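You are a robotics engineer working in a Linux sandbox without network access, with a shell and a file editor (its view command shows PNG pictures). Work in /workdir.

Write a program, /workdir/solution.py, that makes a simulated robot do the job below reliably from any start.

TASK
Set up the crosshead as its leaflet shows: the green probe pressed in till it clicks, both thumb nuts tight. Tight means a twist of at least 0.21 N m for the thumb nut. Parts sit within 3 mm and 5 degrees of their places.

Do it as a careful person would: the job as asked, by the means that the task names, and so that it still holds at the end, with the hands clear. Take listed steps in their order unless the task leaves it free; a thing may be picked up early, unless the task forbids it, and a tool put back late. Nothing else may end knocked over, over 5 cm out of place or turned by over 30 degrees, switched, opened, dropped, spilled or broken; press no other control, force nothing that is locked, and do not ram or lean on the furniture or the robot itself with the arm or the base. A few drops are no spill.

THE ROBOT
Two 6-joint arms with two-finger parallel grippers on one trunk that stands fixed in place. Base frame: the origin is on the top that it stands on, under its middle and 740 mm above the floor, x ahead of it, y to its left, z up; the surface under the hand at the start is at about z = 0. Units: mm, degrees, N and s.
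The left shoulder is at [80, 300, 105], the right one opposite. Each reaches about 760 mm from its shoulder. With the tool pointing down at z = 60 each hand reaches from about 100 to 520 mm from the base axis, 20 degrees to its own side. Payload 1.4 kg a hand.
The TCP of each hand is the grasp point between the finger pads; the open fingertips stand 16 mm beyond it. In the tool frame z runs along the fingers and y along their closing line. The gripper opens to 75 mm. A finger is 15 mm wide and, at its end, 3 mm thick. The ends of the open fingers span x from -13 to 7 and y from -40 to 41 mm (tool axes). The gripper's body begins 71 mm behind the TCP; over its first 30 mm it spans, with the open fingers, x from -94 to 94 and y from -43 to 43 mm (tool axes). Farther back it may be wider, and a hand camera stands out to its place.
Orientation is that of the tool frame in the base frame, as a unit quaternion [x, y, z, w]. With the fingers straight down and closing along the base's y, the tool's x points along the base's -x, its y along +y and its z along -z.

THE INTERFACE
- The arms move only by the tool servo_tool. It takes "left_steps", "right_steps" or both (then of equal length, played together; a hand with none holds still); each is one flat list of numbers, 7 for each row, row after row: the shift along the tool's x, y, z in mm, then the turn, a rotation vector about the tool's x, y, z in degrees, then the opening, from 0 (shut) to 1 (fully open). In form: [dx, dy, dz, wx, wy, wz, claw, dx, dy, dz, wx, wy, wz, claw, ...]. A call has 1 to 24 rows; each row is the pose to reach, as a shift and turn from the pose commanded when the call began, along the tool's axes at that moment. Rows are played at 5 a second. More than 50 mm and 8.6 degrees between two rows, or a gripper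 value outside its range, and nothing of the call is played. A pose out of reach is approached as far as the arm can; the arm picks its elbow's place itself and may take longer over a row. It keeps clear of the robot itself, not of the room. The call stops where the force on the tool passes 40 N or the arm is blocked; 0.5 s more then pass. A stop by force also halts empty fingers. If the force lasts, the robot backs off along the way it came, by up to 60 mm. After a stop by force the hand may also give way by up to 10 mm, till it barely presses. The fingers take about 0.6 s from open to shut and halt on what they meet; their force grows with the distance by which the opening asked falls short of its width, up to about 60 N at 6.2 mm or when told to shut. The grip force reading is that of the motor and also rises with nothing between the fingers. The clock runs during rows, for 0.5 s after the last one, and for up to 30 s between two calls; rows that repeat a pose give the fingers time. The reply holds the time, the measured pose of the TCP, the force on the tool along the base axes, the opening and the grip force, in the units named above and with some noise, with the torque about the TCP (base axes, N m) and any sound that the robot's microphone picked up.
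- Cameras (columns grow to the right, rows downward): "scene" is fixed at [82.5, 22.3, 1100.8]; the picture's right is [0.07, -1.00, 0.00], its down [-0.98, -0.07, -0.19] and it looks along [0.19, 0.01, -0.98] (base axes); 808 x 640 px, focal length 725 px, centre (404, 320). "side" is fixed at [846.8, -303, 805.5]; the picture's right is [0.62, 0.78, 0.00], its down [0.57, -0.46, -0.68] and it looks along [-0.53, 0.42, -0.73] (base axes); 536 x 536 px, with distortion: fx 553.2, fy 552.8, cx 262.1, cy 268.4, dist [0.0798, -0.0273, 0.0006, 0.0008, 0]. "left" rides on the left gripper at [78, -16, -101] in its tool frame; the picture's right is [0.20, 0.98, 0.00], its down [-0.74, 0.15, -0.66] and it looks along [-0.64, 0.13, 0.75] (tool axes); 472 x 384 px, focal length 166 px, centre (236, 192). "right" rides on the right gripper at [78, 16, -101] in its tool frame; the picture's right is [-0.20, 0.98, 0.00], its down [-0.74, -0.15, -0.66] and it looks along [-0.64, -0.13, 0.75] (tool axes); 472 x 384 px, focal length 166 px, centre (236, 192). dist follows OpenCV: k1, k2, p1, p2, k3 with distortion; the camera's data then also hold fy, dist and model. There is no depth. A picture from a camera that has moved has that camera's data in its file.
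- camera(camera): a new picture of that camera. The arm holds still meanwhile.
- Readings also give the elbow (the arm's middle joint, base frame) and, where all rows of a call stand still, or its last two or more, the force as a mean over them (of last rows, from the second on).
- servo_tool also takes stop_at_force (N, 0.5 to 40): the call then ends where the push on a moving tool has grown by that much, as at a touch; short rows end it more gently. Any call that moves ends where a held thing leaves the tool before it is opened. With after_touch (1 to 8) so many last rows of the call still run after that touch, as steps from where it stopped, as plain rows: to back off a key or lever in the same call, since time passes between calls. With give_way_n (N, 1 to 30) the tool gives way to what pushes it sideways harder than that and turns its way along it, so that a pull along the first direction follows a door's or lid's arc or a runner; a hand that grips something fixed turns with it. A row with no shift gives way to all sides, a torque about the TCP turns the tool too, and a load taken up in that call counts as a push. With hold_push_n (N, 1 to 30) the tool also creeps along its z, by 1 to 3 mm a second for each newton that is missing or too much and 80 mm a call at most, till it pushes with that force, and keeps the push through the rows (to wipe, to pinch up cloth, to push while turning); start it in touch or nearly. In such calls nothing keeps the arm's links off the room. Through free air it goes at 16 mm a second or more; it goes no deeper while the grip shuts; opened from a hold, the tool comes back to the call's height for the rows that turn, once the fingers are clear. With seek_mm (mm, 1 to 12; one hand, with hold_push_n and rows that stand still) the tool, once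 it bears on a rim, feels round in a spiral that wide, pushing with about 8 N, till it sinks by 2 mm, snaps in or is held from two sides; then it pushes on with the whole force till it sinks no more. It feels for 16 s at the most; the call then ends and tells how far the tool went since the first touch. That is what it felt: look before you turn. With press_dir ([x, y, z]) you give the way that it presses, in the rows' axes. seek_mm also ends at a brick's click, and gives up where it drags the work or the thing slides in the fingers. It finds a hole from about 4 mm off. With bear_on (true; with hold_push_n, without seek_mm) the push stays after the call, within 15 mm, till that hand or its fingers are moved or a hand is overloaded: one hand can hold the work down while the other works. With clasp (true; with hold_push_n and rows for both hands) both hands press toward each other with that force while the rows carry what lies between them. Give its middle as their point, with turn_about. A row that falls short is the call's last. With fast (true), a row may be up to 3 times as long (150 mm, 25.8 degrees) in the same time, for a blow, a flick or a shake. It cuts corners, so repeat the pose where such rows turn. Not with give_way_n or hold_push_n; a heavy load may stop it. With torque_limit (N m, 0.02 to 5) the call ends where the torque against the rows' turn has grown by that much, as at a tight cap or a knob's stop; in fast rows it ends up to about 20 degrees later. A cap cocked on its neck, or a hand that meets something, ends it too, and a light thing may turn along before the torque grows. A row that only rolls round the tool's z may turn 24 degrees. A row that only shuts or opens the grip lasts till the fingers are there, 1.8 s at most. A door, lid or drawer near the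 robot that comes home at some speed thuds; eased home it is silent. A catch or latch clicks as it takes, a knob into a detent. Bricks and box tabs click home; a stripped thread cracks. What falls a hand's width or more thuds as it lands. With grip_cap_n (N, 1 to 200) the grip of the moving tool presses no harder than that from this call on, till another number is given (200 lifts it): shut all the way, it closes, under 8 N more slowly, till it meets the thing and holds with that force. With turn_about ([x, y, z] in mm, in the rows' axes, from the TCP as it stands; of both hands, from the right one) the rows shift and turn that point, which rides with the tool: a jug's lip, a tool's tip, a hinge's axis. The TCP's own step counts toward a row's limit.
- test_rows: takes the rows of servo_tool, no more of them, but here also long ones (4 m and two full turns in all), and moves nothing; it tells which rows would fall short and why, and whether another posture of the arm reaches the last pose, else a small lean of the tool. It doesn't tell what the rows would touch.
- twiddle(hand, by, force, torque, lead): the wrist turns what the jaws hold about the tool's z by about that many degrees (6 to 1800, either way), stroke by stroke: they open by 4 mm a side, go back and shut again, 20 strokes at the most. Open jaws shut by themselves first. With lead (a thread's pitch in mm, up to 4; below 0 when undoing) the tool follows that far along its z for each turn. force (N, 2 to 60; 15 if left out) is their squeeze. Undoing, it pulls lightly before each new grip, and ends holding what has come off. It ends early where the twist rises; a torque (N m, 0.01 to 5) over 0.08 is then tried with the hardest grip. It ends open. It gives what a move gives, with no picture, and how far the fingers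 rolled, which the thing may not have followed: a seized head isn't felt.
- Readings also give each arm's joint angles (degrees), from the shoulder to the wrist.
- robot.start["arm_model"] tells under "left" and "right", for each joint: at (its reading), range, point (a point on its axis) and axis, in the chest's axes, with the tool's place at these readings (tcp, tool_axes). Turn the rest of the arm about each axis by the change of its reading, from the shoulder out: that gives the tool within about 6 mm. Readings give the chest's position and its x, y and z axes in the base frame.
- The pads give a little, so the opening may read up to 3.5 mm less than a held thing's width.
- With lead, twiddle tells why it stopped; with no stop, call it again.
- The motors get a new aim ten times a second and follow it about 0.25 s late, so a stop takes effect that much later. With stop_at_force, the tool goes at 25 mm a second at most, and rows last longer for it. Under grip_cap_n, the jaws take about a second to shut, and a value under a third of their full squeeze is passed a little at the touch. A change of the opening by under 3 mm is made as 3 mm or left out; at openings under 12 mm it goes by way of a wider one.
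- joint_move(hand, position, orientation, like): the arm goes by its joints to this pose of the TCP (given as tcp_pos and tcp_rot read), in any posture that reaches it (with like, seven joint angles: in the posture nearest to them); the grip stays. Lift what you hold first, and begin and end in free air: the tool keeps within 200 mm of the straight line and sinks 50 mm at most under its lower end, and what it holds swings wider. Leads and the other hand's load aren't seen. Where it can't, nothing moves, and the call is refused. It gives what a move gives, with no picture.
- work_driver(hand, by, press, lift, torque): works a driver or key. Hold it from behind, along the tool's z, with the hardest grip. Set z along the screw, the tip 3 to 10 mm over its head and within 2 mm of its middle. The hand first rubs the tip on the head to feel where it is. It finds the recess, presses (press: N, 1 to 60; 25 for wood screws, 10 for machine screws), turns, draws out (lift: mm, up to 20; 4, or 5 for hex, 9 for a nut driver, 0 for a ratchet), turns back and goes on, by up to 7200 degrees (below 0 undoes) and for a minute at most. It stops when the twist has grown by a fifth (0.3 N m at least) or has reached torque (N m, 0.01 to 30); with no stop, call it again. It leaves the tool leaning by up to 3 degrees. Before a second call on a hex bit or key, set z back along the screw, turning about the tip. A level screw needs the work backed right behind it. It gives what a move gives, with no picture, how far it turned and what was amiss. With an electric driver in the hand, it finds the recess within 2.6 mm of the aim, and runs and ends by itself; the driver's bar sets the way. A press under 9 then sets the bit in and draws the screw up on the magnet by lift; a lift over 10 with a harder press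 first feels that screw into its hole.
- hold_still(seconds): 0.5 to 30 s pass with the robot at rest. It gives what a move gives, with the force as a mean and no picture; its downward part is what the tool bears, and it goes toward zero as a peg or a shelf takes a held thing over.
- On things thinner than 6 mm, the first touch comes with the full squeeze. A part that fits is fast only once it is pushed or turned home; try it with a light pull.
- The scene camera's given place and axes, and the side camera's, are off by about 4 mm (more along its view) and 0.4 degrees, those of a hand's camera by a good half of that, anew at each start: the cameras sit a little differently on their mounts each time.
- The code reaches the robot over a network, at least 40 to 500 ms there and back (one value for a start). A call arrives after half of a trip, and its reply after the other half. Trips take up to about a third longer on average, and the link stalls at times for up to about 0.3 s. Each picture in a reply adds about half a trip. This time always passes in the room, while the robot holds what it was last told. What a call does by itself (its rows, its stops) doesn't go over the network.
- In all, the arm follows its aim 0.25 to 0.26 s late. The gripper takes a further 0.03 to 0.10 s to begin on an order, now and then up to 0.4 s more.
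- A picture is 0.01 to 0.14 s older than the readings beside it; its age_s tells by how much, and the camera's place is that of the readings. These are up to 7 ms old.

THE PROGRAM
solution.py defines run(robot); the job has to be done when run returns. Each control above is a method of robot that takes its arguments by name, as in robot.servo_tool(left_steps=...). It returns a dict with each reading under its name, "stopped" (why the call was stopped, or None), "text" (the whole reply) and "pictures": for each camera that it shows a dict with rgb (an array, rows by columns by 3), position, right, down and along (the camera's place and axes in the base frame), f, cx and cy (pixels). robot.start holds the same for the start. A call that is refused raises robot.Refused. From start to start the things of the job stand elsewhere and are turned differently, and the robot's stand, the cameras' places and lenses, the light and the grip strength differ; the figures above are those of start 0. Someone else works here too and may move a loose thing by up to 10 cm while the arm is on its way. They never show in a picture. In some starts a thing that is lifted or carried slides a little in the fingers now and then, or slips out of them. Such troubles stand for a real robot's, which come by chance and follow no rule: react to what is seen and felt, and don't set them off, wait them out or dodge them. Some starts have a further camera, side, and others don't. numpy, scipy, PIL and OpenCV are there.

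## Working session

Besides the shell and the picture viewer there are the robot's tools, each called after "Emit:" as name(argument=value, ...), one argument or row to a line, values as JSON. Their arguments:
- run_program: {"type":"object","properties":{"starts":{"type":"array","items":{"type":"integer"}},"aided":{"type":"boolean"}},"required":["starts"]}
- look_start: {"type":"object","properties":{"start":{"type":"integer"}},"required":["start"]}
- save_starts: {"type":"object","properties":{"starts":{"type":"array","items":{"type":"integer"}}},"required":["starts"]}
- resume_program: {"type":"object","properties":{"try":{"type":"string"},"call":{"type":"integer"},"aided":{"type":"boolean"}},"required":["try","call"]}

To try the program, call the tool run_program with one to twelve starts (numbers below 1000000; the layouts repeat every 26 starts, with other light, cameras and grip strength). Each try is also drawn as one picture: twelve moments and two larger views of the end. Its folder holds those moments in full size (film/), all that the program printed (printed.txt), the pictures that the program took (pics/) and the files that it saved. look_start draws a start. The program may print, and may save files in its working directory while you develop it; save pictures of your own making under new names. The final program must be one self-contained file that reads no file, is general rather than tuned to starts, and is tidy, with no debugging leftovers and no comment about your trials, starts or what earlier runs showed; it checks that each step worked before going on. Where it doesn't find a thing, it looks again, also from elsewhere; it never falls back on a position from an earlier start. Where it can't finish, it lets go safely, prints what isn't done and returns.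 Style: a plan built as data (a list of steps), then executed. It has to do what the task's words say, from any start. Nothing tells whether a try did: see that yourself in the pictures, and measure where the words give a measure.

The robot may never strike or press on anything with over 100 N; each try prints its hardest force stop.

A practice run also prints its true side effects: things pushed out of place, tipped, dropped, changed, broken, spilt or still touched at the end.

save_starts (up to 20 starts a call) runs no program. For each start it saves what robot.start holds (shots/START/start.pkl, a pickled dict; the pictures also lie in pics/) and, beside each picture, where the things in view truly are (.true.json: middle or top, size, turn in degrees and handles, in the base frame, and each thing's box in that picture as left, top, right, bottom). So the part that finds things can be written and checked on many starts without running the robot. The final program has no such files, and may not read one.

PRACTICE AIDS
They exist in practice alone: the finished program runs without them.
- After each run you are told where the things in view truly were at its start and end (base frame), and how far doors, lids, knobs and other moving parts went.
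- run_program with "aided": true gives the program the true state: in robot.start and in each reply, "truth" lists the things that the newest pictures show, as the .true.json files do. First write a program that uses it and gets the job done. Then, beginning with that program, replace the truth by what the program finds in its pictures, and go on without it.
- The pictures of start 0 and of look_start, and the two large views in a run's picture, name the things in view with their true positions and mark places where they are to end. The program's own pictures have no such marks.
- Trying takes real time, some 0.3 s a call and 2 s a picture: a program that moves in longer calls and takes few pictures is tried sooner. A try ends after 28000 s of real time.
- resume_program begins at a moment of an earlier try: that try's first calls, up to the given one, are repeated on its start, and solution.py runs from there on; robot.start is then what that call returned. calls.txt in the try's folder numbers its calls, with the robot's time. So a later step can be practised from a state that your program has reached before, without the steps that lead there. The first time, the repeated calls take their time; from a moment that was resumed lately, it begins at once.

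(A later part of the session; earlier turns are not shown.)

```bash
cd /workdir; ls; wc -l src/*.py dev/*.py; cat src/a_geometry.py src/b_shapes.py
```

```text
dev
pics
runs
shots
solution.py
src
start0
tmp
   102 src/a_geometry.py
   144 src/b_shapes.py
   157 src/c_sight.py
   125 src/d_kinematics.py
   229 src/e_arm.py
   138 src/f_survey.py
    74 src/g_planning.py
   399 src/h_job.py
    21 src/z_plan.py
     7 dev/build.py
    23 dev/cal2.py
     7 dev/cal3.py
    29 dev/cal4.py
    30 dev/calstudy.py
     4 dev/e1.py
    21 dev/e2.py
    18 dev/fake.py
    41 dev/fit2.py
    44 dev/fitparts.py
    56 dev/hooks.py
    19 dev/lib.py
    12 dev/sheet.py
    14 dev/t1.py
    25 dev/t10.py
    20 dev/t11.py
     8 dev/t12.py
    12 dev/t13.py
    48 dev/t2.py
    17 dev/t3.py
    20 dev/t4.py
    29 dev/t5.py
    15 dev/t6.py
     9 dev/t7.py
    10 dev/t8.py
    22 dev/t9.py
    72 dev/x0.py
    40 dev/x1.py
    66 dev/x2.py
    20 dev/zoom.py
  2147 total
"""Sets up the extrusion crosshead as its leaflet shows.

Units are mm, degrees, N and s. A pose is a 4 x 4 matrix in the base frame.
"""
import functools
import itertools
from dataclasses import dataclass, field

import cv2
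import numpy as np
from scipy.optimize import least_squares
from scipy.spatial.transform import Rotation

# ---------------------------------------------------------------- geometry

UP = np.array([0.0, 0.0, 1.0])
norm = np.linalg.norm


def unit(v):
    return v / np.maximum(norm(v, axis=-1, keepdims=True), 1e-9)


def about(axis, degrees):
    """Rotation matrices about a coordinate axis (0, 1 or 2), for one angle or many."""
    a = np.radians(degrees)
    i, j = (axis + 1) % 3, (axis + 2) % 3
    R = np.zeros(np.shape(a) + (3, 3))
    R[..., axis, axis] = 1
    R[..., i, i] = R[..., j, j] = np.cos(a)
    R[..., j, i] = np.sin(a)
    R[..., i, j] = -np.sin(a)
    return R


def pose(R=np.eye(3), p=(0, 0, 0)):
    T = np.zeros(np.broadcast_shapes(np.shape(R)[:-2], np.shape(p)[:-1]) + (4, 4))
    T[..., :3, :3], T[..., :3, 3], T[..., 3, 3] = R, p, 1
    return T


def inverse(T):
    return np.linalg.inv(T)


def carry(T, points):
    return np.asarray(points, float) @ T[:3, :3].T + T[:3, 3]


def twist(d):
    """The pose of a shift and a rotation vector in degrees."""
    return pose(cv2.Rodrigues(np.radians(np.asarray(d[3:6], float)))[0], d[:3])


def untwist(T):
    turn = Rotation.from_matrix(T[..., :3, :3]).as_rotvec(degrees=True)
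    return np.concatenate([T[..., :3, 3], turn], -1)


def shifted(T, shift):
    return pose(T[:3, :3], T[:3, 3] + shift)


def raised(T, height):
    return pose(p=height * UP) @ T


def turned(T, rotation, point):
    """T turned by a rotation of the base frame about a point."""
    return pose(rotation @ T[:3, :3], point + rotation @ (T[:3, 3] - point))


def between(A, B, share):
    return A @ twist(untwist(inverse(A) @ B) * share)


def aligning(a, b):
    """The smallest rotation that takes direction a to direction b."""
    axis = np.cross(a, b)
    return cv2.Rodrigues(unit(axis) * np.arctan2(norm(axis), a @ b))[0]


def angle(a, b):
    return float(np.degrees(np.arctan2(norm(np.cross(a, b)), a @ b)))


def to_segment(points, a, b):
    share = np.clip(((points - a) * (b - a)).sum(-1) / ((b - a) ** 2).sum(-1), 0, 1)
    return norm(points - a - share[..., None] * (b - a), axis=-1)


def bearing(v):
    return float(np.degrees(np.arctan2(v[1], v[0])))


def flat(x, y, yaw=0.0, z=0.0):
    return pose(about(2, yaw), (x, y, z))


def spokes(count):
    a = np.arange(count) * 2 * np.pi / count
    return np.stack([np.cos(a), np.sin(a), 0 * a], 1)
# ---------------------------------------------------------------- shapes


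@dataclass
class Shape:
    """A solid made of upright cones and boxes, with the edges by which it is seen.

    A rim's or an outline's last number tells whether the picture is brighter
    outside it (1), inside it (-1) or either (0).
    """

    cones: tuple = ()     # x, y, z0, z1, r0, r1
    boxes: tuple = ()     # x, y, z0, z1, half x, half y
    bores: tuple = ()     # x, y, z0, z1, r
    rims: tuple = ()      # x, y, z, r, contrast
    outlines: tuple = ()  # z, half x, half y, contrast
    flanks: tuple = ()    # z0, z1, r0, r1
    spacing: float = 2.5

    def __post_init__(self):
        edges = [(np.zeros((0, 3)), np.zeros((0, 3)), 0)]
        for x, y, z, r, contrast in self.rims:
            out = spokes(int(np.clip(6.3 * r / self.spacing, 10, 48)))
            edges.append(((x, y, z) + r * out, np.cross(UP, out), contrast))
        for z, a, b, contrast in self.outlines:
            for out, half, length in zip(spokes(4), (a, b, a, b), (b, a, b, a)):
                along = np.cross(UP, out)
                s = np.linspace(2 - length, length - 2, int(length / self.spacing))[:, None]
                edges.append((z * UP + half * out + s * along, along + 0 * s, contrast))
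        self.points = np.vstack([e[0] for e in edges])
        self.tangents = np.vstack([e[1] for e in edges])
        self.contrasts = np.concatenate([np.full(len(e[0]), e[2]) for e in edges])
        self.radius = max([np.hypot(c[0], c[1]) + max(c[4:]) for c in self.cones]
                          + [np.hypot(abs(b[0]) + b[4], abs(b[1]) + b[5]) for b in self.boxes])
        self.height = max(s[3] for s in (*self.cones, *self.boxes))
        self.middle, self.reach = UP * self.height / 2, np.hypot(self.radius, self.height / 2)
        self.hull = np.vstack(
            [(x, y, z) + r * spokes(8) for x, y, z0, z1, r0, r1 in self.cones for z, r in ((z0, r0), (z1, r1))]
            + [list(itertools.product(x + np.linspace(-a, a, 7), (y - b, y, y + b), (z0, z1)))
               for x, y, z0, z1, a, b in self.boxes])

    def distance(self, points):
        """How far points of the shape's frame lie outside it."""
        x, y, z = np.moveaxis(points, -1, 0)
        d = np.full(x.shape, 1e3)
        for cx, cy, z0, z1, r0, r1 in self.cones:
            r = r0 + (r1 - r0) * np.clip((z - z0) / (z1 - z0), 0, 1)
            d = np.minimum(d, corner(np.hypot(x - cx, y - cy) - r, np.maximum(z0 - z, z - z1)))
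        for cx, cy, z0, z1, a, b in self.boxes:
            side = corner(np.abs(x - cx) - a, np.abs(y - cy) - b)
            d = np.minimum(d, corner(side, np.maximum(z0 - z, z - z1)))
        for cx, cy, z0, z1, r in self.bores:
            d = np.maximum(d, -np.maximum(np.hypot(x - cx, y - cy) - r, np.maximum(z0 - z, z - z1)))
        return d

    def edges(self, eye):
        """Edge points, their tangents and contrasts, as seen from a point of the shape's frame."""
        points, tangents = [self.points], [self.tangents]
        for z0, z1, r0, r1 in self.flanks:
            slope = (r1 - r0) / (z1 - z0)
            cosine = (r0 + slope * (eye[2] - z0)) / max(np.hypot(eye[0], eye[1]), 1e-6)
            if abs(cosine) >= 1:
                continue
            s = np.linspace(1, z1 - z0 - 1, max(2, int(1.3 * (z1 - z0) / self.spacing)))[:, None]
            for sign in (1, -1):
                out = about(2, bearing(eye) + sign * np.degrees(np.arccos(cosine)))[:, 0]
                points.append((r0 + slope * s) * out + (z0 + s) * UP)
                tangents.append(unit(UP + slope * out) + 0 * s)
        points = np.vstack(points)
        return points, np.vstack(tangents), np.r_[self.contrasts, np.zeros(len(points) - len(self.points))]


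def corner(a, b):
    return np.hypot(np.maximum(a, 0), np.maximum(b, 0)) + np.minimum(np.maximum(a, b), 0)


def turned_shape(steps, bores=(), rims=(), flanks=(), spacing=2.0):
    """A shape of revolution: steps are (z0, z1, r0, r1), bores (z0, z1, r), rims (z, r)."""
    return Shape(cones=[(0, 0, *s) for s in steps], bores=[(0, 0, *b) for b in bores],
                 rims=[(0, 0, z, r, 0) for z, r in rims], flanks=flanks, spacing=spacing)


TOP = 70.0
STUD_TOP = TOP + 80
HEATER_HOLES = [(40, 40), (40, -40), (-40, 40), (-40, -40)]
STUDS = [(0, 42), (0, -42)]
PROBE_HOLE = (-42, 0)

BLOCK = Shape(
    cones=[(x, y, TOP, STUD_TOP, 4, 4) for x, y in STUDS],
    boxes=[(0, 0, 0, 10, 73, 85.3), (0, 0, 0, TOP, 58, 58), (75, 0, 12, TOP - 2, 17, 26)],
    bores=[(0, 0, TOP - 30, TOP + 1, 21.7), (*PROBE_HOLE, TOP - 26, TOP + 1, 2.6)]
    + [(x, y, TOP - 38, TOP + 1, 5) for x, y in HEATER_HOLES],
    rims=[(0, 0, TOP, 21.7, 1), (*PROBE_HOLE, TOP, 2.56, 1)]
    + [(x, y, TOP, 4.92, 1) for x, y in HEATER_HOLES],
    outlines=[(TOP, 58, 58, -1), (10, 73, 85.3, 0)])

SHAPES = {
    "sleeve": turned_shape([(0, 30, 21, 21), (30, 40, 27, 27)], [(29, 41, 12.5)], [(39.3, 27), (40, 13.1)]),
    "guider": turned_shape([(0, 10, 12, 12), (10, 20, 15, 15), (20, 43, 11.1, 2.9)], [],
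                           [(10.2, 15), (19.9, 15), (20, 11.1), (43, 2.9)], [(10, 20, 15, 15), (20, 43, 11.1, 2.9)]),
    "ring": turned_shape([(0, 16, 27, 27)], [(-1, 17, 15.6)], [(0.3, 27), (0, 15.6), (15.2, 27), (16, 15.9)],
                         [(0, 16, 27, 27)]),
    "carrier": turned_shape([(0, 5, 15, 15), (5, 22, 27, 27)], [(-1, 23, 11.5), (12, 23, 16.5)],
                            [(5.2, 27), (21.3, 27), (22, 16.6)], [(5, 22, 27, 27)]),
    "die": turned_shape([(0, 17, 16, 16), (17, 26, 9, 9)], [], [(17, 16), (26, 8.6), (26, 2.3)]),
    "heater": turned_shape([(0, 37, 4.6, 4.6), (37, 58, 8, 8)], [], [(36.9, 8), (57, 8), (58, 4.3)],
                           [(0, 37, 4.7, 4.7), (37, 57, 8, 8)], 1.5),
    "probe": turned_shape([(0, 22, 2.3, 2.3), (22, 46, 6.8, 6.8)], [], [(22.2, 6.7), (45.6, 6.7)],
                          [(2, 22, 2.3, 2.3), (22, 46, 6.8, 6.8)], 1.5),
    "plate": Shape(boxes=[(0, 0, 0, 10, 58, 21)], bores=[(0, 0, -1, 11, 10.5), (42, 0, -1, 11, 4.6), (-42, 0, -1, 11, 4.6)],
                   rims=[(0, 0, 10, 10.5, 0), (42, 0, 10, 4.6, 0), (-42, 0, 10, 4.6, 0)],
                   outlines=[(10, 58, 21, 0), (0, 58, 21, 0)]),
    "collar": turned_shape([(0, 9, 11, 11)], [(-1, 10, 4.4)], [(8.8, 11), (9, 4.4)], spacing=1.5),
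    "nut": turned_shape([(0, 4, 8, 8), (4, 14, 15, 15)], [(-1, 15, 4)], [(5, 15), (13.1, 15), (14, 4.1)],
                        [(4, 13, 15, 15)]),
}

RACK = Shape(boxes=[(0, 0, 0, 44, 20, 108)])
POST = turned_shape([(0, 45, 50, 50), (45, 1000, 30, 30)])
ARM_BASE = turned_shape([(0, 135, 45, 45)])
LEAFLET = Shape(boxes=[(75, 0, 0, 328, 75, 210)])


@dataclass(eq=False)
class Thing:
    kind: str
    shape: Shape
    T: np.ndarray
    fitted: bool = False

    @property
    def place(self):
        return self.T[:3, 3]


def clearance(spheres, things):
    """For each set of spheres (x, y, z, r) the least gap to the table and the things, 40 at most."""
    centres, radii = spheres[..., :3].reshape(-1, 3), spheres[..., 3].ravel()
    gap = np.minimum(centres[:, 2] - radii, 40)
    for thing in things:
        near = norm(centres - carry(thing.T, thing.shape.middle), axis=1) < thing.shape.reach + radii + 40
        gap[near] = np.minimum(gap[near], thing.shape.distance(carry(inverse(thing.T), centres[near])) - radii[near])
    return gap.reshape(spheres.shape[:-1]).min(-1)
```

```bash
cd /workdir; cat src/c_sight.py src/d_kinematics.py
```

```text
# ---------------------------------------------------------------- pictures


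def sample(image, uv, mode=cv2.INTER_LINEAR):
    """The image's values at an array of pixel positions."""
    shape = uv.shape[:-1]
    uv = uv.reshape(-1, 2).astype(np.float32)
    grid = np.resize(uv, (len(uv) // 1024 + 1, 1024, 2))
    values = cv2.remap(image, grid, None, mode, borderMode=cv2.BORDER_REPLICATE)
    return values.reshape((-1,) + image.shape[2:])[:len(uv)].reshape(shape + image.shape[2:])


def camera_pose(picture):
    u, _, v = np.linalg.svd(np.array([picture[k] for k in ("right", "down", "along")], float).T)
    return pose(u @ v, picture["position"])


class View:
    """A picture, the best known pose of its camera, and the solids that hide part of it."""

    def __init__(self, picture, T, hiders=()):
        self.T, self.hiders = T, list(hiders)
        self.focal = np.array([picture["f"], picture.get("fy", picture["f"])])
        self.centre = np.array([picture["cx"], picture["cy"]]) - 0.5
        rgb = np.asarray(picture["rgb"], np.float32)
        if picture.get("dist") is not None:
            K = np.array([[self.focal[0], 0, self.centre[0]], [0, self.focal[1], self.centre[1]], [0, 0, 1]])
            rgb = cv2.undistort(rgb, K, np.array(picture["dist"], float))
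        self.rgb = cv2.GaussianBlur(rgb, (0, 0), 0.6)
        r, g, b = np.moveaxis(self.rgb, -1, 0)
        self.tones = np.dstack([(r + g + b) / 3, 1.3 * (r - g), 0.6 * (r + g) - 1.2 * b])
        self.size = np.array(rgb.shape[1::-1])

    def pixels(self, points):
        """Pixel positions of points of the camera's frame."""
        return self.centre + self.focal * points[..., :2] / np.maximum(points[..., 2:], 1)

    def project(self, points):
        return self.pixels(carry(inverse(self.T), points))

    def inside(self, uv, border=3):
        return ((uv > border) & (uv < self.size - 1 - border)).all(-1)

    def on_level(self, uv, z):
        """Where the rays through pixels meet a level plane."""
        rays = np.concatenate([(uv - self.centre) / self.focal, np.ones_like(uv[..., :1])], -1) @ self.T[:3, :3].T
        return self.T[:3, 3] + rays * (z - self.T[2, 3]) / np.minimum(rays[..., 2:], -1e-3)

    def hidden(self, points, solids, margin):
        """Which points of the base frame lie behind one of the solids, given as (shape, pose)."""
        eye = self.T[:3, 3]
        rays, length = unit(eye - points), norm(eye - points, axis=1)
        found = np.zeros(len(points), bool)
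        for shape, T in solids:
            middle, reach = carry(T, shape.middle), shape.reach + max(margin, 0)
            along = ((middle - points) * rays).sum(1)
            near = (norm(middle - points - along[:, None] * rays, axis=1) < reach) & (along > -reach) & ~found
            if near.any():
                s = along[near, None] + np.arange(-reach, reach, 2.0)
                d = shape.distance(carry(inverse(T), points[near, None] + s[..., None] * rays[near, None]))
                found[near] = ((d < np.minimum(margin, s / 3 - 0.7)) & (s > 0) & (s < length[near, None] - 20)).any(1)
        return found


@dataclass
class Fit:
    """Where a shape was seen, and how well its edges agreed with the picture."""

    T: np.ndarray
    shift: np.ndarray
    agreement: float
    count: int
    information: np.ndarray


class Outline:
    """The edges of a shape that a view should show if the shape stood near a pose."""

    def __init__(self, view, shape, T, others=()):
        points, tangents, contrasts = shape.edges(carry(inverse(T), view.T[:3, 3]))
        placed = carry(T, points)
        seen = view.inside(view.project(placed)) & ~view.hidden(placed, [(shape, T)], -0.3)
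        seen &= ~view.hidden(placed, [*view.hiders, *others], 1.5)
        self.view, self.points, self.tangents, self.contrasts = view, points[seen], tangents[seen], contrasts[seen]

    def at(self, T):
        """Pixel positions and normals of the edges, for one pose of the shape or many."""
        M = inverse(self.view.T) @ T
        R = np.swapaxes(M[..., :3, :3], -1, -2)
        points = self.points @ R + M[..., None, :3, 3]
        uv = self.view.pixels(points)
        along = unit(self.view.pixels(points + 0.1 * self.tangents @ R) - uv)
        return uv, np.stack([-along[..., 1], along[..., 0]], -1)

    def strength(self, step):
        """Edge strength of steps in tone across the edges (first axis: the edges)."""
        contrast = self.contrasts.reshape((-1,) + (1,) * (step.ndim - 2))
        return np.where(contrast == 0, norm(step, axis=-1), contrast * step[..., 0])

    def scores(self, poses, blur):
        """How well each pose lays the edges on steps of the picture, from 0 to 1."""
        tones = cv2.GaussianBlur(self.view.tones, (0, 0), blur)
        uv, normal = (np.swapaxes(a, 0, 1) for a in self.at(poses))
        along = normal[..., ::-1] * (1, -1)
        across, beside = (sample(tones, uv + blur * d) - sample(tones, uv - blur * d) for d in (normal, along))
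        return np.tanh(np.maximum(self.strength(across) - norm(beside, axis=-1), 0) / 18).mean(0)

    def measure(self, T, reach):
        """For each edge point the offset of the nearest clear step, and whether there is one."""
        uv, normal = self.at(T)
        s = np.arange(-reach - 1, reach + 1.01, 0.5)
        tones = sample(self.view.tones, uv[:, None] + normal[:, None] * s[:, None], cv2.INTER_CUBIC)
        g, s = self.strength(tones[:, 2:] - tones[:, :-2]), s[2:-2]
        before, peak, after = g[:, :-2], g[:, 1:-1], g[:, 2:]
        merit = np.where((peak >= before) & (peak > after), np.minimum(peak, 12 + 0.3 * peak), 0)
        i, k = np.arange(len(g)), (merit * np.exp(-(s / reach) ** 2)).argmax(1)
        before, peak, after = before[i, k], peak[i, k], after[i, k]
        offset = s[k] + 0.25 * np.clip((before - after) / np.minimum(before - 2 * peak + after, -1e-6), -1, 1)
        return uv + normal * offset[:, None], normal, np.where(merit[i, k] > 4, np.minimum(peak / 15, 1), 0)


def fit_shape(view, shape, T, spread, pivot=None, start=None, others=(), reaches=(3, 2, 1.5, 1.5)):
    """Fits a shape's edges to a view.

    The shape is expected at T, give or take `spread` along and about the axes of `pivot`.
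    """
    pivot = T if pivot is None else pivot
    tail, spread = inverse(pivot) @ T, np.maximum(spread, 1e-3)
    x = np.zeros(6) if start is None else untwist(inverse(pivot) @ start @ inverse(tail))
    outline = Outline(view, shape, pivot @ twist(x) @ tail, others)
    if len(outline.points) < 12:
        return Fit(T, x, 0.0, 0, np.zeros((6, 6)))
    for reach in reaches:
        target, normal, weight = outline.measure(pivot @ twist(x) @ tail, reach)
        for scale in (reach / 2, reach / 3, reach / 4):
            poses = np.array([pivot @ twist(x + d) @ tail for d in np.vstack([np.zeros(6), 0.01 * np.eye(6)])])
            errors = ((outline.at(poses)[0] - target) * normal).sum(-1)
            error, J = errors[0], (errors[1:] - errors[0]).T / 0.01
            w = weight / (1 + (error / scale) ** 2) ** 2
            information = J.T @ (w[:, None] * J)
            x = x - np.linalg.solve(information + np.diag(spread ** -2.0), J.T @ (w * error) + x / spread ** 2)
    agreement = float(np.mean(np.sqrt(weight) * (np.abs(error) < 0.7)))
    return Fit(pivot @ twist(x) @ tail, x, agreement, len(error), information)


def search_shape(view, shape, T, spread, guesses, blur=1.2, tries=3, **options):
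    """Fits a shape from the best few of many guessed poses."""
    outline = Outline(view, shape, T, options.get("others", ()))
    if len(outline.points) < 12:
        return Fit(T, np.zeros(6), 0.0, 0, np.zeros((6, 6)))
    scores, middles = outline.scores(guesses, blur), view.project(guesses[:, :3, 3])
    fits = []
    for _ in range(tries):
        best = scores.argmax()
        fits.append(fit_shape(view, shape, T, spread, start=guesses[best], **options))
        scores[norm(middles - middles[best], axis=1) < 2.5 * blur] = -1
    return max(fits, key=lambda f: f.agreement * min(1, f.count / (0.7 * len(outline.points))))
# ---------------------------------------------------------------- the arm's build

SHOULDER_OUT, UPPER_ARM, FOREARM, WRIST = 20.0, 264.0, np.array([-60.0, 0.0, 245.0]), 74.0
HAND = np.array([44.05, 0.0, 166.3])
OPENING = 75.0
MOVING_JOINTS = [0, 1, 3, 4, 5, 6]


class Chain:
    """Forward and inverse kinematics of one arm, for one posture or many."""

    def __init__(self, start, side):
        model = start["arm_model"][side]
        self.sign = float(np.sign(model["axis"][0][2]))
        self.base = np.round([*model["point"][0][:2], start["chest position"][2]])
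        self.low, self.high = np.array(model["range"])[MOVING_JOINTS].T

    def links(self, q):
        """The shoulder, elbow and wrist points and the tool's pose."""
        q = np.moveaxis(np.asarray(q, float), -1, 0)
        turn = about(2, self.sign * q[0])
        shoulder = self.base + SHOULDER_OUT * turn[..., 0]
        elbow = shoulder + UPPER_ARM * (turn @ about(1, q[1]))[..., 2]
        wrist = elbow + turn @ about(1, q[1] + q[2]) @ FOREARM
        pitched = turn @ about(1, q[1] + q[2] + q[3])
        R = pitched @ about(0, self.sign * (q[4] - 90)) @ about(2, self.sign * q[5])
        return shoulder, elbow, wrist, pose(R, wrist + WRIST * pitched[..., 2] + R @ HAND)

    def forward(self, q):
        return self.links(q)[3]

    def backward(self, T):
        """The joint angles for a tool pose; NaN where the arm is too short."""
        R = T[..., :3, :3]
        x, y, z = np.moveaxis(T[..., :3, 3] - R @ HAND - self.base, -1, 0)
        turn = np.degrees(np.arctan2(y, x))
        M = about(2, -turn) @ R
        yaw = np.degrees(np.arcsin(np.clip(-M[..., 1, 2], -1, 1)))
        pitch = (np.degrees(np.arctan2(M[..., 0, 2], M[..., 2, 2])) + 45) % 360 - 45
        rest = about(0, -yaw) @ about(1, -pitch) @ M
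        roll = np.degrees(np.arctan2(rest[..., 1, 0], rest[..., 0, 0]))
        out = np.hypot(x, y) - SHOULDER_OUT - WRIST * np.sin(np.radians(pitch))
        up = z - WRIST * np.cos(np.radians(pitch))
        fore = norm(FOREARM)
        cosine = (out ** 2 + up ** 2 - UPPER_ARM ** 2 - fore ** 2) / (2 * UPPER_ARM * fore)
        bend = np.arccos(np.where(np.abs(cosine) < 1, cosine, np.nan))
        lean = np.degrees(np.arctan2(out, up) - np.arctan2(fore * np.sin(bend), UPPER_ARM + fore * np.cos(bend)))
        elbow = np.degrees(bend + np.arctan2(-FOREARM[0], FOREARM[2]))
        return np.stack([self.sign * turn, lean, elbow, pitch - lean - elbow,
                         90 + self.sign * yaw, self.sign * roll], -1)

    def slack(self, q):
        """Degrees left to the nearest end of a joint's range or to a straight elbow."""
        room = np.minimum(np.minimum(q - self.low, self.high - q).min(-1), (q[..., 2] - 16) / 3)
        return np.where(np.isnan(room), -90.0, room)

    def self_gap(self, q):
        """Roughly how far the hand keeps from where the robot would halt it for its own body."""
        shoulder, elbow, _, T = self.links(q)
        gaps = []
        for x, y, z, radius in ((80, 18 * self.sign, -138, 41), (-34, 0, -82, 97)):
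            centre = (T @ (x, y, z, 1))[..., :3]
            gaps += [to_segment(centre, shoulder, elbow) - radius - 35,
                     to_segment(centre, self.base * (1, 1, 0), self.base) - radius - 33,
                     norm(centre[..., :2], axis=-1) - radius]
        return np.min(gaps, 0)


TIP = 16.0
FINGER = np.array([(-66, -94, 13, 38), (-52, -94, 12, 30), (-40, -62, 11, 22), (-20, -38, 9, 14),
                   (0, -20, 7.5, 7.5), (TIP, -6, 6.5, 3)])  # z, back edge, front edge, thickness
FINGER_EDGES = [((5.6, 2.7, 16), (6.1, 7.4, -12), 12), ((-5.2, 0, 16), (-19.2, 0, 0), 8),
                ((-19.2, 0, 0), (-26.9, 0, -12), 5), ((5.6, 0, 16), (5.6, 2.7, 16), 2), ((5.6, 0, 16), (-5.2, 0, 16), 4)]


class Jaws:
    """The palm and the fingers at some opening, as a shape in the tool's frame."""

    middle, reach = np.array([-35.0, 0.0, -45.0]), 110.0

    def __init__(self, opening):
        self.half = opening / 2

    @staticmethod
    def profile(z):
        return [np.interp(z, FINGER[:, 0], FINGER[:, k]) for k in (1, 2, 3)]

    def distance(self, points):
        x, y, z = np.moveaxis(points, -1, 0)
        back, front, thickness = self.profile(z)
        out = np.abs(y) - self.half
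        across = np.where(z < FINGER[0, 0], np.abs(y) - 45, np.maximum(-out, out - thickness))
        return np.maximum.reduce([0.75 * (back - x), x - front, across, z - TIP, -100 - z])

    def spheres(self, camera_side):
        """Spheres (x, y, z, r) that hold the whole hand with its camera."""
        found = [(x, y, -86, 25) for x in (-76, -42, -8) for y in (-27, 0, 27)]
        found += [(-44, 0, -120, 38), (-44, 0, -160, 42), (74, 16 * camera_side, -105, 28)]
        found += [(x, 0.2 * x * camera_side, -114, 12) for x in (12, 30, 48)]
        for z in (14.5, 11, 6, 0, -7, -15, -25, -37, -51):
            back, front, thickness = self.profile(z)
            r = thickness / 2
            found += [(x, side * (self.half + r), z, r + (14.5 - z) / 20)
                      for x in np.linspace(back + r, front - r, 5) for side in (1, -1)]
        return np.array(found, float)


class Fingertips(Jaws):
    """The fingers' outline near their ends, as the hand's camera sees it."""

    def distance(self, points):
        return np.full(points.shape[:-1], 1e3)

    def edges(self, eye):
        points, tangents = [], []
        for (a, b, count), side in itertools.product(FINGER_EDGES, (1, -1)):
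            a, b = (np.add((a, b), (0, self.half, 0)) * (1, side, 1))
            points.append(a + (np.arange(count)[:, None] + 0.5) / count * (b - a))
            tangents += [unit(b - a)] * count
        return np.vstack(points), np.array(tangents), np.zeros(len(tangents))


def tool_turn(tilt, heading):
    """The tool's axes with a level closing line, the fingers leaning by `tilt` toward `heading`."""
    return about(2, heading) @ about(1, 180 - np.asarray(tilt, float))
```

```bash
cd /workdir; cat src/e_arm.py
```

```text
# ---------------------------------------------------------------- moving an arm

FRICTION_LAG = 0.2  # degrees by which a joint trails its command
STIFFNESS = np.radians([80, 80, 80, 10, 10, 10])  # N m for each degree between a joint and its command
MODEL_SPREAD = np.array([2.0] * 6 + [8, 8, 4, 0.7, 0.7, 1] + [0.25] * 3)


class Trouble(Exception):
    """A step did not go as planned."""


@dataclass
class Sighting:
    """A thing's pose in the hand camera's frame, kept for calibrating the arm."""

    q: np.ndarray
    landmark: Thing
    seen: np.ndarray
    weight: np.ndarray


class Arm:
    """One arm. Postures are the motors' angles; poses are where the tool truly is."""

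    def __init__(self, robot, side):
        self.robot, self.side, self.chain = robot, side, Chain(robot.start, side)
        self.offsets, self.stand, self.sightings = np.zeros(6), np.eye(4), []
        self.bias, self.strain = np.zeros(6), np.zeros(6)
        self.opening, self.held, self.grip = OPENING, None, None
        self.read(robot.start)
        self.aim, self.guessing = self.q, False
        self.mount = self.given_mount = inverse(self.pose) @ camera_pose(robot.start["pictures"][side])

    def read(self, reply):
        self.reply = reply
        given = pose(Rotation.from_quat(reply[f"{self.side}_tcp_rot"]).as_matrix(), reply[f"{self.side}_tcp_pos"])
        q = np.array(reply[f"{self.side}_joint angles"])[MOVING_JOINTS]
        back = inverse(self.chain.forward(q))
        J = untwist(back @ self.chain.forward(q + 0.01 * np.eye(6))).T / 0.01
        self.q = q + np.linalg.solve(J.T @ J + np.eye(6), J.T @ untwist(back @ given))
        self.width = reply[f"{self.side}_width"]
        self.force = np.array(reply.get(f"{self.side}_mean force", reply[f"{self.side}_contact_force"]))

    @property
    def pose(self):
        return self.forward(self.q)

    @property
    def foot(self):
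        """The middle of the held part's underside."""
        return carry(self.pose, self.grip[:3, 3])

    def forward(self, q):
        return self.stand @ self.chain.forward(q + self.offsets)

    def posture(self, T):
        return self.chain.backward(inverse(self.stand) @ T) - self.offsets

    def spheres(self, q, opening, load=None):
        """Spheres round the forearm, the hand and points that it carries, for many postures."""
        _, elbow, wrist, T = self.chain.links(q + self.offsets)
        local = Jaws(opening).spheres(self.chain.sign)
        if load is not None:
            local = np.vstack([local, np.c_[load, np.zeros(len(load))]])
        hand = local[:, :3] @ np.swapaxes(T[..., :3, :3], -1, -2) + T[..., None, :3, 3]
        fore = elbow[..., None, :] + np.linspace(0, 1, 5)[:, None] * (wrist - elbow)[..., None, :]
        centres = carry(self.stand, np.concatenate([hand, fore], -2))
        radii = np.broadcast_to(np.r_[local[:, 3], [48] * 5][:, None], centres.shape[:-1] + (1,))
        return np.concatenate([centres, radii], -1)

    def rows(self, aims):
        rows = untwist(inverse(self.chain.forward(self.aim)) @ self.chain.forward(aims))
        return {f"{self.side}_steps": np.c_[rows, np.full(len(rows), self.opening / OPENING)].ravel().tolist()}

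    def reaches(self, T):
        """Whether the robot lets the hand come down to a pose, with a little to spare."""
        inward = unit((self.chain.base - T[:3, 3]) * (1, 1, 0))
        q = self.posture(np.array([raised(T, 50), raised(T, 25), T, shifted(T, 4 * (inward - UP))])) + self.bias
        if self.chain.self_gap(q).min() > 35:
            return True
        aims = np.vstack([np.linspace(self.aim, q[0], 12)[1:-1], q])
        return not np.isnan(aims).any() and "fall short" not in self.robot.test_rows(**self.rows(aims))["text"]

    def play(self, aims, **options):
        """Commands the motors through postures; returns why the robot stopped, if it did."""
        if np.isnan(aims).any():
            raise Trouble(f"the {self.side} arm does not reach there")
        for first in range(0, len(aims), 24):
            chunk = np.array(aims[first:first + 24])
            self.read(self.robot.servo_tool(**self.rows(chunk), **options))
            self.aim = chunk[-1]
            if self.reply["stopped"]:
                self.slacken()
                return self.reply["stopped"]
        return None

    def slacken(self):
        """Takes the command to lie where the arm stands, as it does after a stop."""
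        self.aim, self.strain, self.guessing = self.q + self.bias, np.zeros(6), True

    def anchor(self):
        """Makes the command known again, by a move in joint space that goes nowhere."""
        self.slacken()
        T = self.chain.forward(self.aim)
        dbg("anchor", self.q, self.bias)
        try:
            self.read(self.robot.joint_move(hand=self.side, position=T[:3, 3].tolist(), like=np.insert(self.aim, 2, 0).tolist(),
                                            orientation=Rotation.from_matrix(T[:3, :3]).as_quat().tolist()))
            self.guessing = False
        except self.robot.Refused as e:
            dbg("refused", e)
        dbg("anchored", self.q, self.reply["text"][:100])

    def follow(self, postures, free=True, **options):
        """Runs through postures, leading each joint by what friction and load hold it back."""
        aims = []
        for step, q in zip(np.diff([self.q, *postures], axis=0), postures):
            self.strain = np.clip(self.strain + 0.7 * step, -FRICTION_LAG, FRICTION_LAG)
            aims.append(q + self.bias + self.strain)
        stop = self.play(aims, **options)
        if free and not stop and not self.guessing:
            self.bias = np.clip(self.bias + 0.6 * (postures[-1] - self.q), -2, 2)
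        return stop

    def sweep(self, waypoints):
        """Moves smoothly through postures in free air."""
        if self.guessing:
            self.anchor()
        corners = np.array([self.q, *waypoints])
        fine = np.vstack([np.linspace(a, b, 40, endpoint=False) for a, b in zip(corners, corners[1:])] + [corners[-1]])
        poses = self.chain.forward(fine)
        steps = untwist(inverse(poses[:-1]) @ poses[1:])
        rows = np.r_[0, np.cumsum(np.maximum(norm(steps[:, :3], axis=1) / 36, norm(steps[:, 3:], axis=1) / 7.5))]
        ticks = np.arange(1, int(rows[-1]) + 4)
        speeds = np.minimum(np.minimum(ticks / 2, ticks[::-1] / 3), 1)
        marks = np.cumsum(speeds) / speeds.sum() * rows[-1]
        stop = self.follow(np.array([np.interp(marks, rows, joint) for joint in fine.T]).T)
        dbg("swept", self.side, self.q, self.aim - self.q, self.pose[:3, 3] - self.forward(corners[-1])[:3, 3], self.held is not None)
        if stop or np.abs(self.q - corners[-1]).max() > 4:
            self.slacken()
            raise Trouble(f"the {self.side} arm fell short: {stop}")

    def line(self, T, step=10.0, rest=0, **options):
        """Moves the tool straight to a pose, by `step` mm a row."""
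        start = self.pose
        d = untwist(inverse(start) @ T)
        count = int(max(norm(d[:3]) / step, norm(d[3:]) / 5)) + 1
        poses = np.array([between(start, T, min(k / count, 1)) for k in range(1, count + 1 + rest)])
        return self.follow(self.posture(poses), **options)

    def settle(self, T, point=(0, 0, TIP), tolerance=0.8):
        """Repeats a move until a point of the tool lies about where the pose puts it."""
        bias = self.bias
        for tries_left in range(4, -1, -1):
            miss = norm((carry(self.pose, point) - carry(T, point)) * (1, 1, 0.6))
            if miss < (tolerance * (1.6 - 0.15 * tries_left) if tries_left else 3.5):
                return
            if not tries_left or self.line(T):
                break
        self.bias = bias
        self.slacken()
        raise Trouble(f"the {self.side} hand was held back")

    def levers(self, point):
        """How a point that rides with the tool moves (m) and turns (rad) with each joint (rad)."""
        now, moved = self.pose, self.forward(self.q + 0.01 * np.eye(6)) @ inverse(self.pose)
        turns = Rotation.from_matrix(moved[:, :3, :3]).as_rotvec()
        return np.c_[((moved @ np.r_[point, 1])[:, :3] - point) / 1000, turns] / np.radians(0.01)

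    def bear(self, point, down=0.0, torque=0.0, rows=3):
        """Bears down on a point and twists clockwise about it, and lets go of all other strain."""
        aim = self.q + self.bias + self.levers(point) @ (0, 0, -down, 0, 0, -torque) / STIFFNESS
        self.strain = np.zeros(6)
        return self.play(np.linspace(self.aim, aim, max(rows, int(np.abs(aim - self.aim).max() / 2)) + 1)[1:])

    def load(self, point):
        """The force (N) and torque (N m) that the tool puts on a point, by how far the joints are held back."""
        weights = 1 / (STIFFNESS * FRICTION_LAG)
        A = np.vstack([weights[:, None] * self.levers(point), np.diag([0.1, 0.1, 0.05, 3, 3, 0.5])])
        return np.linalg.lstsq(A, np.r_[(self.aim - self.q - self.bias) / FRICTION_LAG, np.zeros(6)], rcond=None)[0]

    def set_opening(self, opening, **options):
        self.opening = float(np.clip(opening, 0, OPENING))
        self.play([self.aim], **options)

    def look(self):
        picture = self.robot.camera(camera=self.side)["pictures"][self.side]
        return View(picture, self.pose @ self.mount, [(Jaws(self.width), self.pose)])

    def find_mount(self, view):
        """Places the camera on the hand by where the fingertips show in its picture."""
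        view.T, hiders, view.hiders = self.given_mount, view.hiders, []
        guesses = pose(p=np.array(list(itertools.product(range(-7, 8), range(-6, 7), (-4, 0, 4))), float))
        fit = search_shape(view, Fingertips(self.width), np.eye(4), np.array([3, 3, 3, 0, 0, 0]), guesses)
        if fit.agreement > 0.85:
            self.mount = self.given_mount = inverse(fit.T) @ self.given_mount
        view.T, view.hiders = self.pose @ self.mount, hiders
        return fit.agreement > 0.85

    def calibrate(self, view, landmark, fit):
        """Fits the joints' offsets and the arm's stand to all that its camera has seen."""
        eye = carry(inverse(fit.T), view.T[:3, 3])
        doubt = np.linalg.inv(fit.information + 1e-3 * np.eye(6))
        doubt += np.diag([0.3] * 3 + [0.2 if landmark.kind == "block" else 30] * 3) ** 2
        doubt[:3, :3] += np.outer(eye, eye) * (0.2 / landmark.shape.radius) ** 2
        weight = np.linalg.cholesky(np.linalg.inv(doubt)).T
        self.sightings.append(Sighting(self.q, landmark, inverse(view.T) @ fit.T, weight))

        marks = list(dict.fromkeys(s.landmark for s in self.sightings))
        index = [marks.index(s.landmark) for s in self.sightings]
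        q, seen, weights = (np.array([getattr(s, k) for s in self.sightings]) for k in ("q", "seen", "weight"))
        places = np.array([s.landmark.T for s in self.sightings])
        play = np.array([(0.01,) * 3 if m.kind == "block" else (8, 8, 0.5) for m in marks])
        foot = pose(p=self.chain.base)

        def model(x):
            x = x[:15] * MODEL_SPREAD
            return x[:6], foot @ twist(x[6:12]) @ inverse(foot), twist([0, 0, 0, *x[12:]]) @ self.given_mount

        def errors(x):
            offsets, stand, mount = model(x)
            observed = stand @ self.chain.forward(q + offsets) @ mount @ seen
            misses = untwist(inverse(observed) @ pose(p=(x[15:].reshape(-1, 3) * play)[index]) @ places)
            misses = (weights @ misses[..., None])[..., 0]
            return np.r_[(misses / (1 + (misses ** 2).sum(1, keepdims=True) / 25) ** 0.25).ravel(), x]

        x = least_squares(errors, np.zeros(15 + play.size), method="lm", xtol=1e-4).x
        self.offsets, self.stand, self.mount = model(x)
        view.T, view.hiders = self.pose @ self.mount, [(Jaws(self.width), self.pose)]
```

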